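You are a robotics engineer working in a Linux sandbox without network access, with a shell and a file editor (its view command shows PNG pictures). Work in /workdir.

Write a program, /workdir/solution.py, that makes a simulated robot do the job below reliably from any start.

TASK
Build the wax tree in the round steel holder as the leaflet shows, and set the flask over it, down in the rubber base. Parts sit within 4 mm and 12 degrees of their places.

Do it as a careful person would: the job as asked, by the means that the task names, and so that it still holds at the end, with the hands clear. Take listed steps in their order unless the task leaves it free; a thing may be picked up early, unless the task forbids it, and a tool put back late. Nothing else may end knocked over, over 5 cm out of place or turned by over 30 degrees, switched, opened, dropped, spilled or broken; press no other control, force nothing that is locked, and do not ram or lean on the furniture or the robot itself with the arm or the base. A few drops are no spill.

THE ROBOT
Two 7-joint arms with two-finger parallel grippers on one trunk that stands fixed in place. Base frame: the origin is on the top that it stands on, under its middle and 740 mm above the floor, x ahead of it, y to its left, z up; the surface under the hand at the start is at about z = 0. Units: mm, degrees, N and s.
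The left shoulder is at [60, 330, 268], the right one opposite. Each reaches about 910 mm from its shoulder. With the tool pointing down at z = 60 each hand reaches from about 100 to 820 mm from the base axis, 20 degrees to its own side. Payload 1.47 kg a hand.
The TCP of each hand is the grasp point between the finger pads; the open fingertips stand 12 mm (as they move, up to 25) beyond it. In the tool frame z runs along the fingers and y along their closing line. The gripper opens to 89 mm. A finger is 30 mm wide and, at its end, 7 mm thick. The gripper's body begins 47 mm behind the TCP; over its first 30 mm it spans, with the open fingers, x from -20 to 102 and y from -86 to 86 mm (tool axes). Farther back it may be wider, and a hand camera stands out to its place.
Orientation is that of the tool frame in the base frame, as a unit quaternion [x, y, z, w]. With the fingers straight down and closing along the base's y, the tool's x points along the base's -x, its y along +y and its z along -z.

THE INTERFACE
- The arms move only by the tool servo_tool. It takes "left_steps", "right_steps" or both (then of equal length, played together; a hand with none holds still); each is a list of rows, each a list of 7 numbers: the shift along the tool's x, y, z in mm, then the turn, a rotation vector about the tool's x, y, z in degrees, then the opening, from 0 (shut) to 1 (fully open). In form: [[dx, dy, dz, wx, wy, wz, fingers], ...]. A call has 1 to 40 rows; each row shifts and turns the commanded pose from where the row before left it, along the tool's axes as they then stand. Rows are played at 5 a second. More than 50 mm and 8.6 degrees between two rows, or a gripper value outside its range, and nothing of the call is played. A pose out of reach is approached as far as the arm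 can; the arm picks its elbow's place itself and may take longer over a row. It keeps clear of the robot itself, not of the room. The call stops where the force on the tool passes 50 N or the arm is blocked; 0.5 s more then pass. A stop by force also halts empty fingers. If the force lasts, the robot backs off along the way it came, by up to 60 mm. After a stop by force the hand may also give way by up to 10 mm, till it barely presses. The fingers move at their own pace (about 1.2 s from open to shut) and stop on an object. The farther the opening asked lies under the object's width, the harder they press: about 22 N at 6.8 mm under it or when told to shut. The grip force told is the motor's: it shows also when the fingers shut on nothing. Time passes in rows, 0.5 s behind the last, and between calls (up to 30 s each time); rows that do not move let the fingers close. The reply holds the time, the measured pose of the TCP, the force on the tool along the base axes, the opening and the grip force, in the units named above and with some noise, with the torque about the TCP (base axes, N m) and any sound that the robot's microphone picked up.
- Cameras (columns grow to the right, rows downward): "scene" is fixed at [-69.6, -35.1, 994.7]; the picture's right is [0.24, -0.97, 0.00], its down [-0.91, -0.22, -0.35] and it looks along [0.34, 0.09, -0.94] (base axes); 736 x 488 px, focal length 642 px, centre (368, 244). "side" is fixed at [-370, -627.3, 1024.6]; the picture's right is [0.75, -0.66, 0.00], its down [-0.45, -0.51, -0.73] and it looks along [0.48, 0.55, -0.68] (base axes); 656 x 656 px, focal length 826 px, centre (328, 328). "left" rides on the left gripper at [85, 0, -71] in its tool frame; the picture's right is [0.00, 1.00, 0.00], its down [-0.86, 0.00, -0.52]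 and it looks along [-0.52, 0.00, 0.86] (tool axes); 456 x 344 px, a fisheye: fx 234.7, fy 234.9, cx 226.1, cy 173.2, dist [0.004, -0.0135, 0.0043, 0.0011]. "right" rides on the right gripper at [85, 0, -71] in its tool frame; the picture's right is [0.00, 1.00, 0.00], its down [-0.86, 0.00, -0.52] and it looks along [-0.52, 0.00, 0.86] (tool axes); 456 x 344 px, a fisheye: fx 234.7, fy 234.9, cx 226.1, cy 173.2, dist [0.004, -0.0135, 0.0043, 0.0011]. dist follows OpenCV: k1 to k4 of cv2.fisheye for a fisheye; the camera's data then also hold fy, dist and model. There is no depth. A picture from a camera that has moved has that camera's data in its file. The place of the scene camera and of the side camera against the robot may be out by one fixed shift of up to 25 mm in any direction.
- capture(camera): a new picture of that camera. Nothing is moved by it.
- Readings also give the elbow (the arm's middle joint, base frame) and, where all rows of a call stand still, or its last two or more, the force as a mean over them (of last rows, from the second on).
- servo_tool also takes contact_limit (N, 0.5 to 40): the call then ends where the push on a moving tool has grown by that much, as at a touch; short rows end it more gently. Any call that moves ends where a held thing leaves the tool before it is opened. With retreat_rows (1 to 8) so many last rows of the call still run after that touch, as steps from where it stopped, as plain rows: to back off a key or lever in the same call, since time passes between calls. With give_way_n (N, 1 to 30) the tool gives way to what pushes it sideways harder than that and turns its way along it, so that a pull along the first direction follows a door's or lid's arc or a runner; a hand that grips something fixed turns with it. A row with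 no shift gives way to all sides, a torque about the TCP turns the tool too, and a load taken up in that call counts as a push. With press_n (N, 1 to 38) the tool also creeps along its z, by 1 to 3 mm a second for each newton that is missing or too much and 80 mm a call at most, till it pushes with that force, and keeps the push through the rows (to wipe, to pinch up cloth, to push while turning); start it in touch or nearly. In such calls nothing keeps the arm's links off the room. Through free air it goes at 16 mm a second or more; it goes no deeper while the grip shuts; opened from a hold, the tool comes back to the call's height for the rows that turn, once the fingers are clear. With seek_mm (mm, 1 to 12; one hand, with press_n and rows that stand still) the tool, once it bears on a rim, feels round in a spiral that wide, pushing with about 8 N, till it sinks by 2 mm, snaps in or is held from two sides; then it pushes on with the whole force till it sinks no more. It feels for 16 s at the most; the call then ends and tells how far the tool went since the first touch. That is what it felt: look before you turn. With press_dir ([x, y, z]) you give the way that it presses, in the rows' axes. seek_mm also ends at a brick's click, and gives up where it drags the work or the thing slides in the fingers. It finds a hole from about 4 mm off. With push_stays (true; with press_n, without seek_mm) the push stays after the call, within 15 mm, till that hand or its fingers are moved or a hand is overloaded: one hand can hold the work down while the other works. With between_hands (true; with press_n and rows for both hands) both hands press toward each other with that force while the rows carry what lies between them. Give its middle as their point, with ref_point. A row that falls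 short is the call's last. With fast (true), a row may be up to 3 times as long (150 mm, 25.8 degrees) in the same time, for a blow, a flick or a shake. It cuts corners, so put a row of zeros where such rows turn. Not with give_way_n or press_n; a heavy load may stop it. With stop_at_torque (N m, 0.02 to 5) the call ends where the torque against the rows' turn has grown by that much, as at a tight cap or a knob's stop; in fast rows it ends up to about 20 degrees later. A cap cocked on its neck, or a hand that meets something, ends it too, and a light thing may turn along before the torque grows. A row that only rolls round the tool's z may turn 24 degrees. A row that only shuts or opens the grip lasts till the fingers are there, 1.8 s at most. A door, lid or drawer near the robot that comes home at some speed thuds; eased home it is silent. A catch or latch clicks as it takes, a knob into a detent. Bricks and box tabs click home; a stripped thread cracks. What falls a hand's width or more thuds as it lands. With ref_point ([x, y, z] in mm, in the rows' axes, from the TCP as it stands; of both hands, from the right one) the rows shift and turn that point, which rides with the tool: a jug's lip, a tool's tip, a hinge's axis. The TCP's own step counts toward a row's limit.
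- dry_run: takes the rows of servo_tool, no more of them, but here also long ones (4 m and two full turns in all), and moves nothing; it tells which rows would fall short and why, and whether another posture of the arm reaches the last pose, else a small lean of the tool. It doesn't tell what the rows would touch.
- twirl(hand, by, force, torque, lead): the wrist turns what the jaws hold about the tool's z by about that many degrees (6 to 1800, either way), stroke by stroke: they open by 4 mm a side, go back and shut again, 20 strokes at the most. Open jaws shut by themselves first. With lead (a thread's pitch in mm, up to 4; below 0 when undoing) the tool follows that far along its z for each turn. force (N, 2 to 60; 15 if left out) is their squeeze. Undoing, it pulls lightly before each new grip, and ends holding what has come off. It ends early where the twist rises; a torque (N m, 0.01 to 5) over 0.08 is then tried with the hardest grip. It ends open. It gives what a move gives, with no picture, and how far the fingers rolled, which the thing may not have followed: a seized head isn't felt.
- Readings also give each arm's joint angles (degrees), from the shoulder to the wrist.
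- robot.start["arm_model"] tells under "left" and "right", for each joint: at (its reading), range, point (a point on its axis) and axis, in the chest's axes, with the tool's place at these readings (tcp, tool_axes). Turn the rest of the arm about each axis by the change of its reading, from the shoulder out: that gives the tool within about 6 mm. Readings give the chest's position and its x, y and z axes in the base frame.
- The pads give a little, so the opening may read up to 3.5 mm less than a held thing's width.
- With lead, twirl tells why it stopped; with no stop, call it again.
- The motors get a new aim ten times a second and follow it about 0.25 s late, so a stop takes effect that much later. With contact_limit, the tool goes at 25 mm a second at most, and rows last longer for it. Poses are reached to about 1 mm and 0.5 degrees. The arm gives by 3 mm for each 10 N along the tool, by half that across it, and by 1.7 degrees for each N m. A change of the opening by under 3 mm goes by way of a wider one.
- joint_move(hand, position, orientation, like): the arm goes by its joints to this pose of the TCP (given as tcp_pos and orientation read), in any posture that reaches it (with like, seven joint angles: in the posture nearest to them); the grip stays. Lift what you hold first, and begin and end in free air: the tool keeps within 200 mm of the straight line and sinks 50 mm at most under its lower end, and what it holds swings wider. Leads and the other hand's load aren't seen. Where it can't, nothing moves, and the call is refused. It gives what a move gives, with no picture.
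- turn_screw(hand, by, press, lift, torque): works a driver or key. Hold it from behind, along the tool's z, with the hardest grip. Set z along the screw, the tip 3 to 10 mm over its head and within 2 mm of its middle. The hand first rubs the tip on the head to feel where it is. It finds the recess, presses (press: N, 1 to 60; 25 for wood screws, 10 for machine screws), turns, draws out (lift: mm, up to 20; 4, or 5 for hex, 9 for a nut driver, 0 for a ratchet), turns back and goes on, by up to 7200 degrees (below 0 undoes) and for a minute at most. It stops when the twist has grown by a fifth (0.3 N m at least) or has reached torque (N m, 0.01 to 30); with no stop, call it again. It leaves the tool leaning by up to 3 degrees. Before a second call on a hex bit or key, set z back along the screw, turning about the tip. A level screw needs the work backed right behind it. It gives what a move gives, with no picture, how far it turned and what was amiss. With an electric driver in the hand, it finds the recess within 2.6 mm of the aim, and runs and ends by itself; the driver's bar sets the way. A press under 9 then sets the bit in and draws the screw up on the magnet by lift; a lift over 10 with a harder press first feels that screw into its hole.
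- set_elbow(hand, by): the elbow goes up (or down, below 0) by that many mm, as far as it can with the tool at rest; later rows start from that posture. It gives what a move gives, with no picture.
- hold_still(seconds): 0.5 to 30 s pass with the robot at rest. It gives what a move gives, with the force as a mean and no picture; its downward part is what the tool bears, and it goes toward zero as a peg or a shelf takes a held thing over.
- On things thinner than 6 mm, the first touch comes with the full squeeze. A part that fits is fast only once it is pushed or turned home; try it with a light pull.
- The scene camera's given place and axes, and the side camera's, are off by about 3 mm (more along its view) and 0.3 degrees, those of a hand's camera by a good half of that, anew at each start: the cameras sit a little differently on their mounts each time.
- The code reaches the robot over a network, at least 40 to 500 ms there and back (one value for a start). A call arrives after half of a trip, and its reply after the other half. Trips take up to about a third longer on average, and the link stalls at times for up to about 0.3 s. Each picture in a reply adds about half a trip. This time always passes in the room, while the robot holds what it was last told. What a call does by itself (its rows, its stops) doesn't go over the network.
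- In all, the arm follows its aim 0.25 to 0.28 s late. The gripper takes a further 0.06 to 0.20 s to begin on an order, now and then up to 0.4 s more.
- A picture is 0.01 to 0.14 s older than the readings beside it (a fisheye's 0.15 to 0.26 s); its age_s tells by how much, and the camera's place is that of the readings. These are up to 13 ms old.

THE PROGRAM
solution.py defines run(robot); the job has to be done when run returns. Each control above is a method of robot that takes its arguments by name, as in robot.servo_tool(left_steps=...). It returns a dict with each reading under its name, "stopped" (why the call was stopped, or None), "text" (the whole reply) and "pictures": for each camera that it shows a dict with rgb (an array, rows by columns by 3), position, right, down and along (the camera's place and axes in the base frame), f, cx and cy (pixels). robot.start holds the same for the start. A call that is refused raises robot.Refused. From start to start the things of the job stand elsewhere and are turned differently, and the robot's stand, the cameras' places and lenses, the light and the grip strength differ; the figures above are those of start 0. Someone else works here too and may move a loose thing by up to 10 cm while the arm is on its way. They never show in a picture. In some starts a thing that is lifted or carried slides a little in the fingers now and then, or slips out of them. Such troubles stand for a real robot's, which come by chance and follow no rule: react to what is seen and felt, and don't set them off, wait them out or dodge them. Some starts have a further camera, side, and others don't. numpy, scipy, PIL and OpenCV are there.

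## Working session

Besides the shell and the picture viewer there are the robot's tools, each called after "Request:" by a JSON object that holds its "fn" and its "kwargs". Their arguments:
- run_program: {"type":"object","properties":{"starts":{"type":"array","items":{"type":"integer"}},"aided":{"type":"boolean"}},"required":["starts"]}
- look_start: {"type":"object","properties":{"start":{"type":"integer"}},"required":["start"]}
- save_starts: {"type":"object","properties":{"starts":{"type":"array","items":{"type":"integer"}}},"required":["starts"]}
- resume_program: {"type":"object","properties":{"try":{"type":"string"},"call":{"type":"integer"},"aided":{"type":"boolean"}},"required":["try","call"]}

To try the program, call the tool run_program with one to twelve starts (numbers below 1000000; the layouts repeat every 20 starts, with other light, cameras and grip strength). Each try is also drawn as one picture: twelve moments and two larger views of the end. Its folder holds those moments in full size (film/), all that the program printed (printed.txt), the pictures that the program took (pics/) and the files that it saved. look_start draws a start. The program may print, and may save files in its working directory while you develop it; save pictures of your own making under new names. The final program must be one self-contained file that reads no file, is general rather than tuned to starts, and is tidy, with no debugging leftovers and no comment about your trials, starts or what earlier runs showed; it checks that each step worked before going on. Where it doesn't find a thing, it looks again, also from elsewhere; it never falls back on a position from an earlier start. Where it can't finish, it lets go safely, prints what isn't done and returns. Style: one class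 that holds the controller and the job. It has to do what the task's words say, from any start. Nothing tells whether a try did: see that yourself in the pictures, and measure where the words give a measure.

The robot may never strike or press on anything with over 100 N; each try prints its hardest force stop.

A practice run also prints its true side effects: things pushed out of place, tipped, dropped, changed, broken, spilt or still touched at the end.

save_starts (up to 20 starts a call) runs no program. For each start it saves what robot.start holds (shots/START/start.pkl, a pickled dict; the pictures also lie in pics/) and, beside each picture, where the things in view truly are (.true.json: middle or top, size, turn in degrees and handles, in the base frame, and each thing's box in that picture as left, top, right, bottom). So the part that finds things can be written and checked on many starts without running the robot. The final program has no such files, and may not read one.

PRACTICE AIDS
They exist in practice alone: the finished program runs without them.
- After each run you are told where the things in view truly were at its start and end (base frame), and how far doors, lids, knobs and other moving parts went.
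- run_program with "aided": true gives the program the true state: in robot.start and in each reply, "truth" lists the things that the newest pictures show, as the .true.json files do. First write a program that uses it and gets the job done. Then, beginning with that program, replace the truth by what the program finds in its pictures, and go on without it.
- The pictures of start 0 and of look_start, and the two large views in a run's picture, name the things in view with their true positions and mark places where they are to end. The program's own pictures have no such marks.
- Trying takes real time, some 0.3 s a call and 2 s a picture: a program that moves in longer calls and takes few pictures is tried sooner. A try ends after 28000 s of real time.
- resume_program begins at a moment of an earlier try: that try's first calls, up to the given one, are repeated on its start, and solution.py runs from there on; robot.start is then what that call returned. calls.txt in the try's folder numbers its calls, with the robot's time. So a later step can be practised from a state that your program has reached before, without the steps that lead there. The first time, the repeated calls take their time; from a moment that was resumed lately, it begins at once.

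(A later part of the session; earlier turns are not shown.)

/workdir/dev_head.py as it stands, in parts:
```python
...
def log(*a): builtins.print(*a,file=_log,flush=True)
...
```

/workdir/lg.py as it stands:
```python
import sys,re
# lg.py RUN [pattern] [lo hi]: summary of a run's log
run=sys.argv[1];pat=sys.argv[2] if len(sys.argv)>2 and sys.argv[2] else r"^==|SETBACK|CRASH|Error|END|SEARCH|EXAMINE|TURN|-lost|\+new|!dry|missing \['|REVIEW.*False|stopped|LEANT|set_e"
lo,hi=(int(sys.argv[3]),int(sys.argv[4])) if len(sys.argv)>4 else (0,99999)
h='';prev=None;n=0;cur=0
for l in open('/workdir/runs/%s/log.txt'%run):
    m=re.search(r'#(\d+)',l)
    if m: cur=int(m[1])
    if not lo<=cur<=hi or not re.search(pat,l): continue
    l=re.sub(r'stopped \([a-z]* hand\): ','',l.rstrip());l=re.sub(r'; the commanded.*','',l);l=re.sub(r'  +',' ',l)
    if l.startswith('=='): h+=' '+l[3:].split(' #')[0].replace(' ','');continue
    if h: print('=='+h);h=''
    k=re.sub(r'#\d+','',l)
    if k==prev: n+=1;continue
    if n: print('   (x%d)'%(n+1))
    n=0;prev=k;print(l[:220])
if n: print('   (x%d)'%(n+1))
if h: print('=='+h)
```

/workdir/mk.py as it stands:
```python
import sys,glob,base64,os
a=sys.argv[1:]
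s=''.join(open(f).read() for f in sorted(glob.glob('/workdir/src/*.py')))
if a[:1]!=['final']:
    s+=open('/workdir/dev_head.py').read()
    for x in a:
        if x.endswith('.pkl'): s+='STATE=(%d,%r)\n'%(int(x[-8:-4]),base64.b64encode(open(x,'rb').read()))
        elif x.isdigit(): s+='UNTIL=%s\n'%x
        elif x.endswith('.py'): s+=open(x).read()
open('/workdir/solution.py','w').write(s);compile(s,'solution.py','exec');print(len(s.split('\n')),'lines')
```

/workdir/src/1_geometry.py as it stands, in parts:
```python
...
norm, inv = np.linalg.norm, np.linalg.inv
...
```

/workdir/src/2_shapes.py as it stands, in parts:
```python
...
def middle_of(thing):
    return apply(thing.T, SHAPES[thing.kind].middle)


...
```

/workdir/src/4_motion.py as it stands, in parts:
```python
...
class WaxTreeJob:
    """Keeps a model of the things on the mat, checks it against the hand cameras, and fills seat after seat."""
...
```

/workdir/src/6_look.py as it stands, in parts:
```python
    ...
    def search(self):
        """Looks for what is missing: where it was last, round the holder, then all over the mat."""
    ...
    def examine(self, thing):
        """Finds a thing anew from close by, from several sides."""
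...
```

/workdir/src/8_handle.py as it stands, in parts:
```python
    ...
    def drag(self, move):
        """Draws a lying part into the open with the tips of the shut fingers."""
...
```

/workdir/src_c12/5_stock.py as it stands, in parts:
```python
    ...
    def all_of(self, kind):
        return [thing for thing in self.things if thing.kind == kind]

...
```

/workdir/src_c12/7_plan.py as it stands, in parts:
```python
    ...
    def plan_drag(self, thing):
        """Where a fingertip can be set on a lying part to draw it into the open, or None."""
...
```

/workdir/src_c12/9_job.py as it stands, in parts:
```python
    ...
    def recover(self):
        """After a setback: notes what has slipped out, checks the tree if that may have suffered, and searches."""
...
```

Request:
{"fn": "run_program", "kwargs": {"starts": [405], "aided": true}}

```text
start 405: the program ran to its end; ended at 396 s after 253 calls; force stops 0; side effects: none; picture: runs/038_start405/film.png
truly, at the start (base frame, mm): rubber sprue base middle [313.0, -269.0, 10.0], turned 144.0 degrees; short wax trunk middle [6.0, 199.0, 14.0], turned 180.0 degrees; wax runner middle [87.0, -91.0, 9.0], turned -90.0 degrees; green signet pattern middle [328.0, 239.0, 4.0], turned -34.0 degrees; green signet pattern middle [73.0, 14.0, 4.0], turned 174.0 degrees; green signet pattern middle [394.0, -100.0, 4.0], turned -108.0 degrees; green signet pattern middle [236.0, -41.0, 8.0], turned -31.0 degrees; green signet pattern middle [304.0, -59.0, 11.0], turned 89.0 degrees; long wax trunk middle [87.0, -184.0, 23.0], turned -125.0 degrees; wax runner middle [171.0, -192.0, 9.0], turned 41.0 degrees; blue band pattern middle [218.0, 227.0, 25.0], turned -2.0 degrees;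 blue band pattern middle [217.0, 187.0, 25.0], turned -2.0 degrees; blue band pattern middle [216.0, 147.0, 25.0], turned -2.0 degrees; blue band pattern middle [215.0, 107.0, 25.0], turned -2.0 degrees; blue band pattern middle [214.0, 67.0, 25.0], turned -2.0 degrees; purple heart pattern middle [356.0, -150.0, 18.0], turned 131.0 degrees
truly, at the end (base frame, mm): rubber sprue base middle [313.0, -269.0, 10.0], turned 144.0 degrees; short wax trunk middle [6.0, 199.0, 14.0], turned 180.0 degrees; wax runner middle [87.0, -91.0, 9.0], turned -90.0 degrees; green signet pattern middle [328.0, 239.0, 4.0], turned -34.0 degrees; green signet pattern middle [361.0, 1.0, 4.0], turned -80.0 degrees; green signet pattern middle [394.0, -100.0, 4.0], turned -108.0 degrees; green signet pattern middle [179.0, 226.0, 26.0], turned 150.0 degrees; green signet pattern middle [304.0, -59.0, 11.0], turned 89.0 degrees; long wax trunk middle [87.0, -184.0, 23.0], turned -125.0 degrees; wax runner middle [171.0, -192.0, 9.0], turned 41.0 degrees; blue band pattern middle [218.0, 225.0, 25.0], turned -1.0 degrees; blue band pattern middle [217.0, 185.0, 25.0], turned -1.0 degrees; blue band pattern middle [216.0, 146.0, 25.0], turned -1.0 degrees; blue band pattern middle [215.0, 106.0, 25.0], turned -1.0 degrees; blue band pattern middle [214.0, 66.0, 25.0], turned -1.0 degrees; purple heart pattern middle [356.0, -150.0, 18.0], turned 131.0 degrees
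```

```bash
cd /workdir; python lg.py 038_start405 "SETBACK|CRASH|DRAG|PICK|DONE|END|EXAM|got|LEANT|SEEK|TOUCH|dry|\+new" 60 999 | cut -c1-210 | head -50
```

```text
PICK #136 left signet[75.1 20.6 4.2] y176 t85 s0.91 tilt 58 cost 131 hold 136 aside
 got w 6.3 (4.7) signet[73.8 21.1 4.2] y173 t85 s0.92
 #165 259s servo l [345.4 12.9 30.3] F [ 0.1 -0.4 0.8] w 6.3 L2.5 TOUCH
PICK #170 right signet[232.5 -46.8 8.2] y-31 t85 s0.95 tilt 40 cost 164 hold 30 rack
SETBACK #176 signet 1 the signet has moved
EXAMINE #177 signet[232.8 -46.7 8.2] y-30 t85 s0.80
 +new #200 signet[232.3 -46.7 8.2] y-31 t85 s0.96
PICK #200 right signet[232.3 -46.7 8.2] y-31 t85 s0.96 tilt 40 cost 164 hold 30 rack
 got w 22.9 (23.2) signet[232.8 -46.7 8.2] y-31 t85 s0.78
 #243 387s servo r [165.9 206. 47. ] F [0.8 0.9 1.2] w 22.9 L3 TOUCH
 #244 389s servo r [165.4 204.5 42.8] F [ 0.3 -0.5 -0.2] w 22.9 L5 TOUCH
DONE
END 395s #249 cpu 52
```

```bash
cd /workdir && cat > ex44.py <<'E'

_sv=WaxTreeJob.survey
def _survey(j):
    _sv(j)
    near=lambda:[t for t in j.all_of('signet') if norm(middle_of(t)-[74,20,4])<12]
    if near():
        try:
            j.examine(near()[0]);m=j.plan_drag(near()[0]);log('FORCED',bool(m))
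            if m: j.drag(m);j.search()
        except Exception as e: log('SETBACK forced',e);j.recover()
WaxTreeJob.survey=_survey
PATIENCE=3300
E
python mk.py ex44.py
```

```text
2330 lines
```

Request:
{"fn": "run_program", "kwargs": {"starts": [425,423,438,420,421,427,429,432,436,439], "aided": true}}

```text
start 425: the program ran to its end; ended at 1846 s after 1266 calls; force stops 0; side effects: none; picture: runs/039_start425/film.png
truly, at the start (base frame, mm): rubber sprue base middle [313.0, -269.0, 10.0], turned 144.0 degrees; short wax trunk middle [6.0, 199.0, 14.0], turned 180.0 degrees; wax runner middle [87.0, -91.0, 9.0], turned -90.0 degrees; green signet pattern middle [328.0, 239.0, 4.0], turned -34.0 degrees; green signet pattern middle [73.0, 14.0, 4.0], turned 174.0 degrees; green signet pattern middle [394.0, -100.0, 4.0], turned -108.0 degrees; green signet pattern middle [236.0, -41.0, 8.0], turned -31.0 degrees; green signet pattern middle [304.0, -59.0, 11.0], turned 89.0 degrees; long wax trunk middle [87.0, -184.0, 23.0], turned -125.0 degrees; wax runner middle [171.0, -192.0, 9.0], turned 41.0 degrees; blue band pattern middle [218.0, 227.0, 25.0], turned -2.0 degrees; blue band pattern middle [217.0, 187.0, 25.0], turned -2.0 degrees; blue band pattern middle [216.0, 147.0, 25.0], turned -2.0 degrees; blue band pattern middle [215.0, 107.0, 25.0], turned -2.0 degrees; blue band pattern middle [214.0, 67.0, 25.0], turned -2.0 degrees; purple heart pattern middle [356.0, -150.0, 18.0], turned 131.0 degrees
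truly, at the end (base frame, mm): rubber sprue base middle [237.0, -69.0, 14.0], turned 148.0 degrees; short wax trunk middle [237.0, -70.0, 26.0], turned -179.0 degrees; wax runner middle [236.0, -67.0, 89.0], turned -162.0 degrees; green signet pattern middle [262.0, -86.0, 55.0], turned -38.0 degrees; green signet pattern middle [230.0, -98.0, 55.0], turned -107.0 degrees; green signet pattern middle [230.0, -41.0, 55.0], turned 104.0 degrees; green signet pattern middle [262.0, -51.0, 55.0], turned -146.0 degrees; green signet pattern middle [210.0, -69.0, 55.0], turned -7.0 degrees; wax runner middle [236.0, -67.0, 41.0], turned -162.0 degrees; blue band pattern middle [229.0, -96.0, 102.0], turned 72.0 degrees; blue band pattern middle [229.0, -41.0, 102.0], turned 107.0 degrees; blue band pattern middle [259.0, -86.0, 102.0], turned 144.0 degrees; blue band pattern middle [210.0, -69.0, 102.0], turned -180.0 degrees; blue band pattern middle [262.0, -53.0, 102.0], turned -144.0 degrees; purple heart pattern middle [237.0, -70.0, 108.0], turned 90.0 degrees; perforated steel flask middle [238.0, -70.0, 74.0], turned -143.0 degrees

start 423: the program ran to its end; ended at 1842 s after 1109 calls; force stops 0; side effects: none; picture: runs/039_start423/film.png
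truly, at the start (base frame, mm): rubber sprue base middle [397.0, -285.0, 10.0], turned -28.0 degrees; short wax trunk middle [126.0, 141.0, 14.0], turned -7.0 degrees; wax runner middle [235.0, -338.0, 9.0], turned -148.0 degrees; green signet pattern middle [139.0, 256.0, 4.0], turned -23.0 degrees; green signet pattern middle [375.0, 281.0, 4.0], turned 124.0 degrees; green signet pattern middle [200.0, 173.0, 4.0], turned -26.0 degrees; green signet pattern middle [241.0, -246.0, 4.0], turned 140.0 degrees; green signet pattern middle [179.0, -52.0, 4.0], turned 11.0 degrees; long wax trunk middle [216.0, 40.0, 23.0], turned 145.0 degrees; wax runner middle [461.0, -147.0, 9.0], turned 99.0 degrees; blue band pattern middle [302.0, 215.0, 25.0], turned 3.0 degrees; blue band pattern middle [304.0, 175.0, 25.0], turned 3.0 degrees; blue band pattern middle [305.0, 135.0, 25.0], turned 3.0 degrees; blue band pattern middle [307.0, 95.0, 25.0], turned 3.0 degrees; blue band pattern middle [309.0, 55.0, 25.0], turned 3.0 degrees; purple heart pattern middle [442.0, -30.0, 18.0], turned -155.0 degrees
truly, at the end (base frame, mm): rubber sprue base middle [336.0, -70.0, 14.0], turned -27.0 degrees; short wax trunk middle [336.0, -70.0, 26.0], turned 25.0 degrees; wax runner middle [339.0, -70.0, 89.0], turned 125.0 degrees; green signet pattern middle [329.0, -99.0, 55.0], turned -108.0 degrees; green signet pattern middle [329.0, -44.0, 55.0], turned 106.0 degrees; green signet pattern middle [361.0, -89.0, 55.0], turned 145.0 degrees; green signet pattern middle [309.0, -71.0, 55.0], turned -177.0 degrees; green signet pattern middle [361.0, -55.0, 55.0], turned -142.0 degrees; long wax trunk middle [336.0, -71.0, 65.0], turned 143.0 degrees; wax runner middle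 [339.0, -69.0, 41.0], turned 125.0 degrees; blue band pattern middle [327.0, -99.0, 102.0], turned -108.0 degrees; blue band pattern middle [326.0, -44.0, 102.0], turned -73.0 degrees; blue band pattern middle [358.0, -87.0, 102.0], turned 143.0 degrees; blue band pattern middle [307.0, -69.0, 102.0], turned 177.0 degrees; blue band pattern middle [359.0, -54.0, 102.0], turned -145.0 degrees; purple heart pattern middle [336.0, -71.0, 108.0], turned -89.0 degrees

start 438: the program ran to its end; ended at 1926 s after 1284 calls; force stops 0; side effects: none; picture: runs/039_start438/film.png
truly, at the start (base frame, mm): rubber sprue base middle [438.0, -216.0, 10.0], turned -167.0 degrees; short wax trunk middle [559.0, 229.0, 14.0], turned -166.0 degrees; wax runner middle [307.0, -275.0, 9.0], turned -3.0 degrees; green signet pattern middle [398.0, 4.0, 4.0], turned 99.0 degrees; green signet pattern middle [107.0, 87.0, 13.0], turned -97.0 degrees; green signet pattern middle [462.0, -49.0, 4.0], turned 107.0 degrees; green signet pattern middle [294.0, -46.0, 11.0], turned 30.0 degrees; green signet pattern middle [300.0, 77.0, 4.0], turned -151.0 degrees; long wax trunk middle [250.0, -99.0, 23.0], turned -141.0 degrees; wax runner middle [217.0, -166.0, 9.0], turned 62.0 degrees; blue band pattern middle [193.0, 164.0, 25.0], turned -12.0 degrees; blue band pattern middle [184.0, 124.0, 25.0], turned -12.0 degrees; blue band pattern middle [176.0, 85.0, 25.0], turned -12.0 degrees; blue band pattern middle [167.0, 46.0, 25.0], turned -12.0 degrees; blue band pattern middle [159.0, 7.0, 25.0], turned -12.0 degrees; purple heart pattern middle [282.0, 326.0, 18.0], turned -95.0 degrees
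truly, at the end (base frame, mm): rubber sprue base middle [336.0, -70.0, 14.0], turned -170.0 degrees; wax runner middle [339.0, -69.0, 89.0], turned 126.0 degrees; green signet pattern middle [306.0, -69.0, 55.0], turned 180.0 degrees; green signet pattern middle [326.0, -97.0, 55.0], turned -108.0 degrees; green signet pattern middle [329.0, -44.0, 55.0], turned 109.0 degrees; green signet pattern middle [358.0, -53.0, 55.0], turned -144.0 degrees; green signet pattern middle [358.0, -87.0, 55.0], turned 145.0 degrees; long wax trunk middle [336.0, -70.0, 65.0], turned -143.0 degrees; wax runner middle [336.0, -68.0, 41.0], turned -162.0 degrees; blue band pattern middle [328.0, -97.0, 102.0], turned 72.0 degrees; blue band pattern middle [328.0, -43.0, 102.0], turned 108.0 degrees; blue band pattern middle [358.0, -87.0, 102.0], turned 145.0 degrees; blue band pattern middle [306.0, -70.0, 102.0], turned 1.0 degrees; blue band pattern middle [361.0, -53.0, 102.0], turned -143.0 degrees; purple heart pattern middle [336.0, -71.0, 108.0], turned -90.0 degrees; perforated steel flask middle [336.0, -70.0, 74.0], turned 119.0 degrees

start 420: the program ran to its end; ended at 1889 s after 1220 calls; force stops 0; side effects: none; picture: runs/039_start420/film.png
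truly, at the start (base frame, mm): rubber sprue base middle [403.0, -260.0, 10.0], turned -164.0 degrees; short wax trunk middle [214.0, -45.0, 14.0], turned -148.0 degrees; wax runner middle [462.0, -31.0, 9.0], turned 81.0 degrees; green signet pattern middle [168.0, 325.0, 4.0], turned 110.0 degrees; green signet pattern middle [354.0, 339.0, 4.0], turned -20.0 degrees; green signet pattern middle [322.0, 253.0, 4.0], turned 27.0 degrees; green signet pattern middle [377.0, -53.0, 8.0], turned 16.0 degrees; green signet pattern middle [302.0, 71.0, 4.0], turned -19.0 degrees; long wax trunk middle [255.0, -149.0, 23.0], turned -2.0 degrees; wax runner middle [273.0, -307.0, 9.0], turned 119.0 degrees; blue band pattern middle [231.0, 224.0, 25.0], turned -6.0 degrees; blue band pattern middle [227.0, 184.0, 25.0], turned -6.0 degrees; blue band pattern middle [223.0, 145.0, 25.0], turned -6.0 degrees; blue band pattern middle [218.0, 105.0, 25.0], turned -6.0 degrees; blue band pattern middle [214.0, 65.0, 25.0], turned -6.0 degrees; purple heart pattern middle [320.0, -87.0, 22.0], turned 112.0 degrees
truly, at the end (base frame, mm): rubber sprue base middle [336.0, -70.0, 14.0], turned -158.0 degrees; short wax trunk middle [336.0, -70.0, 26.0], turned -134.0 degrees; wax runner middle [335.0, -68.0, 41.0], turned -163.0 degrees; green signet pattern middle [328.0, -98.0, 55.0], turned 75.0 degrees; green signet pattern middle [329.0, -44.0, 55.0], turned 103.0 degrees; green signet pattern middle [361.0, -89.0, 55.0], turned -38.0 degrees; green signet pattern middle [362.0, -54.0, 55.0], turned 36.0 degrees; green signet pattern middle [308.0, -72.0, 55.0], turned 180.0 degrees; long wax trunk middle [336.0, -71.0, 65.0], turned 12.0 degrees; wax runner middle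 [333.0, -70.0, 89.0], turned -91.0 degrees; blue band pattern middle [328.0, -96.0, 102.0], turned 72.0 degrees; blue band pattern middle [327.0, -44.0, 102.0], turned 108.0 degrees; blue band pattern middle [359.0, -90.0, 102.0], turned 143.0 degrees; blue band pattern middle [306.0, -69.0, 102.0], turned 0.0 degrees; blue band pattern middle [360.0, -54.0, 102.0], turned -145.0 degrees; purple heart pattern middle [336.0, -70.0, 108.0], turned 90.0 degrees

start 421: the program ran to its end; ended at 1807 s after 1226 calls; force stops 0; side effects: none; picture: runs/039_start421/film.png
truly, at the start (base frame, mm): rubber sprue base middle [326.0, -284.0, 10.0], turned -69.0 degrees; short wax trunk middle [239.0, 10.0, 14.0], turned -5.0 degrees; wax runner middle [144.0, -160.0, 9.0], turned -134.0 degrees; green signet pattern middle [368.0, 243.0, 4.0], turned 104.0 degrees; green signet pattern middle [473.0, 197.0, 4.0], turned -148.0 degrees; green signet pattern middle [157.0, 126.0, 4.0], turned 162.0 degrees; green signet pattern middle [447.0, 74.0, 4.0], turned 40.0 degrees; green signet pattern middle [398.0, -142.0, 4.0], turned -26.0 degrees; long wax trunk middle [356.0, -78.0, 27.0], turned -89.0 degrees; wax runner middle [156.0, -23.0, 9.0], turned -105.0 degrees; blue band pattern middle [290.0, 218.0, 25.0], turned -8.0 degrees; blue band pattern middle [284.0, 179.0, 25.0], turned -8.0 degrees; blue band pattern middle [278.0, 139.0, 25.0], turned -8.0 degrees; blue band pattern middle [272.0, 100.0, 25.0], turned -8.0 degrees; blue band pattern middle [266.0, 60.0, 25.0], turned -8.0 degrees; purple heart pattern middle [461.0, -136.0, 18.0], turned 121.0 degrees
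truly, at the end (base frame, mm): rubber sprue base middle [337.0, -69.0, 14.0], turned -69.0 degrees; short wax trunk middle [338.0, -69.0, 26.0], turned -9.0 degrees; wax runner middle [337.0, -72.0, 89.0], turned -23.0 degrees; green signet pattern middle [362.0, -88.0, 55.0], turned -40.0 degrees; green signet pattern middle [330.0, -39.0, 55.0], turned 108.0 degrees; green signet pattern middle [329.0, -98.0, 55.0], turned -107.0 degrees; green signet pattern middle [310.0, -69.0, 55.0], turned 177.0 degrees; green signet pattern middle [360.0, -54.0, 55.0], turned 31.0 degrees; long wax trunk middle [338.0, -69.0, 65.0], turned -107.0 degrees; wax runner middle [340.0, -71.0, 41.0], turned 52.0 degrees; blue band pattern middle [326.0, -97.0, 102.0], turned 69.0 degrees; blue band pattern middle [331.0, -43.0, 102.0], turned -77.0 degrees; blue band pattern middle [360.0, -89.0, 102.0], turned 139.0 degrees; blue band pattern middle [309.0, -69.0, 102.0], turned 176.0 degrees; blue band pattern middle [364.0, -55.0, 102.0], turned -146.0 degrees; purple heart pattern middle [338.0, -69.0, 108.0], turned 87.0 degrees

start 427: the program ran to its end; ended at 1688 s after 1204 calls; force stops 0; side effects: none; picture: runs/039_start427/film.png
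truly, at the start (base frame, mm): rubber sprue base middle [446.0, -255.0, 10.0], turned -86.0 degrees; short wax trunk middle [244.0, -247.0, 14.0], turned 122.0 degrees; wax runner middle [143.0, 70.0, 9.0], turned -87.0 degrees; green signet pattern middle [176.0, 201.0, 4.0], turned -38.0 degrees; green signet pattern middle [477.0, 210.0, 4.0], turned -138.0 degrees; green signet pattern middle [494.0, 88.0, 4.0], turned -139.0 degrees; green signet pattern middle [311.0, -6.0, 8.0], turned 95.0 degrees; green signet pattern middle [426.0, 274.0, 4.0], turned -101.0 degrees; long wax trunk middle [492.0, -24.0, 23.0], turned 175.0 degrees; wax runner middle [128.0, -32.0, 9.0], turned -130.0 degrees; blue band pattern middle [309.0, 252.0, 25.0], turned -6.0 degrees; blue band pattern middle [305.0, 212.0, 25.0], turned -6.0 degrees; blue band pattern middle [301.0, 172.0, 25.0], turned -6.0 degrees; blue band pattern middle [297.0, 132.0, 25.0], turned -6.0 degrees; blue band pattern middle [293.0, 92.0, 25.0], turned -6.0 degrees; purple heart pattern middle [352.0, -6.0, 22.0], turned 28.0 degrees
truly, at the end (base frame, mm): rubber sprue base middle [337.0, -21.0, 14.0], turned -85.0 degrees; short wax trunk middle [337.0, -21.0, 26.0], turned 128.0 degrees; wax runner middle [336.0, -19.0, 89.0], turned -161.0 degrees; green signet pattern middle [327.0, -49.0, 55.0], turned -112.0 degrees; green signet pattern middle [359.0, -39.0, 55.0], turned 145.0 degrees; green signet pattern middle [306.0, -21.0, 55.0], turned -178.0 degrees; green signet pattern middle [359.0, -5.0, 55.0], turned 38.0 degrees; green signet pattern middle [326.0, 6.0, 55.0], turned 105.0 degrees; long wax trunk middle [337.0, -21.0, 65.0], turned 174.0 degrees; wax runner middle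 [339.0, -22.0, 41.0], turned 55.0 degrees; blue band pattern middle [328.0, 5.0, 102.0], turned -71.0 degrees; blue band pattern middle [359.0, -37.0, 102.0], turned 146.0 degrees; blue band pattern middle [328.0, -49.0, 102.0], turned -108.0 degrees; blue band pattern middle [308.0, -22.0, 102.0], turned 2.0 degrees; blue band pattern middle [360.0, -4.0, 102.0], turned 39.0 degrees; purple heart pattern middle [337.0, -21.0, 108.0], turned 91.0 degrees

start 429: the program ran to its end; ended at 1695 s after 1090 calls; force stops 0; side effects: none; picture: runs/039_start429/film.png
truly, at the start (base frame, mm): rubber sprue base middle [419.0, -220.0, 10.0], turned 112.0 degrees; short wax trunk middle [284.0, -132.0, 14.0], turned -29.0 degrees; wax runner middle [160.0, 31.0, 9.0], turned 34.0 degrees; green signet pattern middle [321.0, 23.0, 8.0], turned -52.0 degrees; green signet pattern middle [225.0, -120.0, 4.0], turned 151.0 degrees; green signet pattern middle [450.0, 235.0, 4.0], turned 119.0 degrees; green signet pattern middle [451.0, 186.0, 4.0], turned -3.0 degrees; green signet pattern middle [332.0, 340.0, 4.0], turned -107.0 degrees; long wax trunk middle [501.0, 155.0, 23.0], turned -176.0 degrees; wax runner middle [263.0, -197.0, 9.0], turned 107.0 degrees; blue band pattern middle [316.0, 264.0, 25.0], turned 2.0 degrees; blue band pattern middle [317.0, 224.0, 25.0], turned 2.0 degrees; blue band pattern middle [318.0, 184.0, 25.0], turned 2.0 degrees; blue band pattern middle [320.0, 144.0, 25.0], turned 2.0 degrees; blue band pattern middle [321.0, 104.0, 25.0], turned 2.0 degrees; purple heart pattern middle [457.0, -47.0, 18.0], turned 86.0 degrees
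truly, at the end (base frame, mm): rubber sprue base middle [336.0, -20.0, 14.0], turned 112.0 degrees; short wax trunk middle [336.0, -20.0, 26.0], turned -25.0 degrees; wax runner middle [335.0, -17.0, 41.0], turned -161.0 degrees; green signet pattern middle [307.0, -22.0, 55.0], turned -179.0 degrees; green signet pattern middle [361.0, -3.0, 55.0], turned -142.0 degrees; green signet pattern middle [329.0, 7.0, 55.0], turned -69.0 degrees; green signet pattern middle [360.0, -37.0, 55.0], turned 146.0 degrees; green signet pattern middle [329.0, -48.0, 55.0], turned -107.0 degrees; long wax trunk middle [336.0, -20.0, 65.0], turned -162.0 degrees; wax runner middle [338.0, -21.0, 89.0], turned 55.0 degrees; blue band pattern middle [326.0, -48.0, 102.0], turned 72.0 degrees; blue band pattern middle [327.0, 8.0, 102.0], turned -73.0 degrees; blue band pattern middle [360.0, -37.0, 102.0], turned 145.0 degrees; blue band pattern middle [306.0, -21.0, 102.0], turned -1.0 degrees; blue band pattern middle [359.0, -3.0, 102.0], turned -143.0 degrees; purple heart pattern middle [336.0, -20.0, 108.0], turned 90.0 degrees

start 432: the program ran to its end; ended at 1597 s after 1055 calls; force stops 0; side effects: none; picture: runs/039_start432/film.png
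truly, at the start (base frame, mm): rubber sprue base middle [438.0, -201.0, 10.0], turned -84.0 degrees; short wax trunk middle [472.0, 148.0, 14.0], turned 174.0 degrees; wax runner middle [264.0, -112.0, 9.0], turned 174.0 degrees; green signet pattern middle [432.0, 319.0, 4.0], turned 81.0 degrees; green signet pattern middle [371.0, 89.0, 11.0], turned 138.0 degrees; green signet pattern middle [465.0, 193.0, 4.0], turned 73.0 degrees; green signet pattern middle [120.0, 16.0, 4.0], turned 174.0 degrees; green signet pattern middle [416.0, -110.0, 4.0], turned -130.0 degrees; long wax trunk middle [446.0, 7.0, 23.0], turned 140.0 degrees; wax runner middle [135.0, -187.0, 9.0], turned -57.0 degrees; blue band pattern middle [302.0, 254.0, 25.0], turned -37.0 degrees; blue band pattern middle [278.0, 222.0, 25.0], turned -37.0 degrees; blue band pattern middle [254.0, 190.0, 25.0], turned -37.0 degrees; blue band pattern middle [230.0, 158.0, 25.0], turned -37.0 degrees; blue band pattern middle [206.0, 126.0, 25.0], turned -37.0 degrees; purple heart pattern middle [363.0, 321.0, 18.0], turned -107.0 degrees
truly, at the end (base frame, mm): rubber sprue base middle [338.0, 30.0, 14.0], turned -87.0 degrees; short wax trunk middle [338.0, 30.0, 26.0], turned 175.0 degrees; wax runner middle [340.0, 32.0, 41.0], turned 126.0 degrees; green signet pattern middle [363.0, 13.0, 55.0], turned 142.0 degrees; green signet pattern middle [363.0, 47.0, 55.0], turned -149.0 degrees; green signet pattern middle [329.0, 3.0, 55.0], turned 72.0 degrees; green signet pattern middle [331.0, 58.0, 55.0], turned 107.0 degrees; green signet pattern middle [311.0, 30.0, 55.0], turned -1.0 degrees; long wax trunk middle [338.0, 30.0, 65.0], turned 158.0 degrees; wax runner middle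 [340.0, 31.0, 89.0], turned 126.0 degrees; blue band pattern middle [329.0, 2.0, 102.0], turned 72.0 degrees; blue band pattern middle [329.0, 58.0, 102.0], turned 108.0 degrees; blue band pattern middle [361.0, 15.0, 102.0], turned 144.0 degrees; blue band pattern middle [309.0, 30.0, 102.0], turned -179.0 degrees; blue band pattern middle [362.0, 47.0, 102.0], turned -144.0 degrees; purple heart pattern middle [338.0, 30.0, 108.0], turned -89.0 degrees

start 436: the program ran to its end; ended at 1888 s after 1267 calls; force stops 0; side effects: none; picture: runs/039_start436/film.png
truly, at the start (base frame, mm): rubber sprue base middle [382.0, -248.0, 10.0], turned -75.0 degrees; short wax trunk middle [179.0, -31.0, 14.0], turned -105.0 degrees; wax runner middle [242.0, -243.0, 9.0], turned 142.0 degrees; green signet pattern middle [293.0, 15.0, 6.0], turned -162.0 degrees; green signet pattern middle [296.0, 359.0, 4.0], turned -130.0 degrees; green signet pattern middle [174.0, 276.0, 4.0], turned 158.0 degrees; green signet pattern middle [154.0, 195.0, 4.0], turned -134.0 degrees; green signet pattern middle [478.0, 242.0, 4.0], turned 45.0 degrees; long wax trunk middle [259.0, 291.0, 23.0], turned 118.0 degrees; wax runner middle [103.0, -158.0, 9.0], turned 85.0 degrees; blue band pattern middle [252.0, 215.0, 25.0], turned 0.0 degrees; blue band pattern middle [252.0, 175.0, 25.0], turned 0.0 degrees; blue band pattern middle [252.0, 135.0, 25.0], turned 0.0 degrees; blue band pattern middle [252.0, 95.0, 25.0], turned 0.0 degrees; blue band pattern middle [252.0, 55.0, 25.0], turned 0.0 degrees; purple heart pattern middle [408.0, 84.0, 18.0], turned 71.0 degrees
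truly, at the end (base frame, mm): rubber sprue base middle [287.0, -71.0, 14.0], turned -76.0 degrees; short wax trunk middle [287.0, -71.0, 26.0], turned -112.0 degrees; wax runner middle [284.0, -71.0, 41.0], turned -90.0 degrees; green signet pattern middle [312.0, -53.0, 55.0], turned 37.0 degrees; green signet pattern middle [258.0, -71.0, 55.0], turned -178.0 degrees; green signet pattern middle [279.0, -97.0, 55.0], turned -109.0 degrees; green signet pattern middle [280.0, -44.0, 55.0], turned 104.0 degrees; green signet pattern middle [310.0, -89.0, 55.0], turned 143.0 degrees; long wax trunk middle [287.0, -71.0, 65.0], turned 113.0 degrees; wax runner middle [286.0, -74.0, 89.0], turned -18.0 degrees; blue band pattern middle [278.0, -99.0, 102.0], turned -108.0 degrees; blue band pattern middle [276.0, -43.0, 102.0], turned -73.0 degrees; blue band pattern middle [310.0, -88.0, 102.0], turned 145.0 degrees; blue band pattern middle [260.0, -71.0, 102.0], turned 180.0 degrees; blue band pattern middle [311.0, -52.0, 102.0], turned 34.0 degrees; purple heart pattern middle [287.0, -71.0, 108.0], turned 90.0 degrees

start 439: the program ran to its end; ended at 2321 s after 1401 calls; force stops 0; side effects: none; picture: runs/039_start439/film.png
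truly, at the start (base frame, mm): rubber sprue base middle [261.0, -179.0, 10.0], turned -81.0 degrees; short wax trunk middle [92.0, -101.0, 14.0], turned -112.0 degrees; wax runner middle [377.0, 126.0, 9.0], turned -178.0 degrees; green signet pattern middle [80.0, 72.0, 4.0], turned -146.0 degrees; green signet pattern middle [108.0, 243.0, 4.0], turned -177.0 degrees; green signet pattern middle [309.0, 38.0, 9.0], turned -81.0 degrees; green signet pattern middle [323.0, -75.0, 4.0], turned -81.0 degrees; green signet pattern middle [231.0, 366.0, 4.0], turned -143.0 degrees; long wax trunk middle [250.0, 68.0, 27.0], turned -166.0 degrees; wax runner middle [170.0, -53.0, 9.0], turned 65.0 degrees; blue band pattern middle [225.0, 328.0, 25.0], turned -2.0 degrees; blue band pattern middle [223.0, 288.0, 25.0], turned -2.0 degrees; blue band pattern middle [222.0, 248.0, 25.0], turned -2.0 degrees; blue band pattern middle [220.0, 208.0, 25.0], turned -2.0 degrees; blue band pattern middle [219.0, 168.0, 25.0], turned -2.0 degrees; purple heart pattern middle [381.0, 65.0, 18.0], turned -88.0 degrees
truly, at the end (base frame, mm): rubber sprue base middle [237.0, 30.0, 14.0], turned -79.0 degrees; short wax trunk middle [237.0, 30.0, 26.0], turned 110.0 degrees; wax runner middle [240.0, 30.0, 89.0], turned 126.0 degrees; green signet pattern middle [259.0, 12.0, 55.0], turned 144.0 degrees; green signet pattern middle [227.0, 55.0, 55.0], turned -70.0 degrees; green signet pattern middle [259.0, 47.0, 55.0], turned 39.0 degrees; green signet pattern middle [207.0, 28.0, 55.0], turned 178.0 degrees; green signet pattern middle [226.0, 1.0, 55.0], turned -106.0 degrees; long wax trunk middle [237.0, 29.0, 65.0], turned 177.0 degrees; wax runner middle [236.0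, 32.0, 41.0], turned -162.0 degrees; blue band pattern middle [228.0, 0.0, 102.0], turned 71.0 degrees; blue band pattern middle [229.0, 55.0, 102.0], turned -72.0 degrees; blue band pattern middle [261.0, 12.0, 102.0], turned 143.0 degrees; blue band pattern middle [207.0, 28.0, 102.0], turned -1.0 degrees; blue band pattern middle [262.0, 46.0, 102.0], turned 36.0 degrees; purple heart pattern middle [237.0, 29.0, 108.0], turned -90.0 degrees
```

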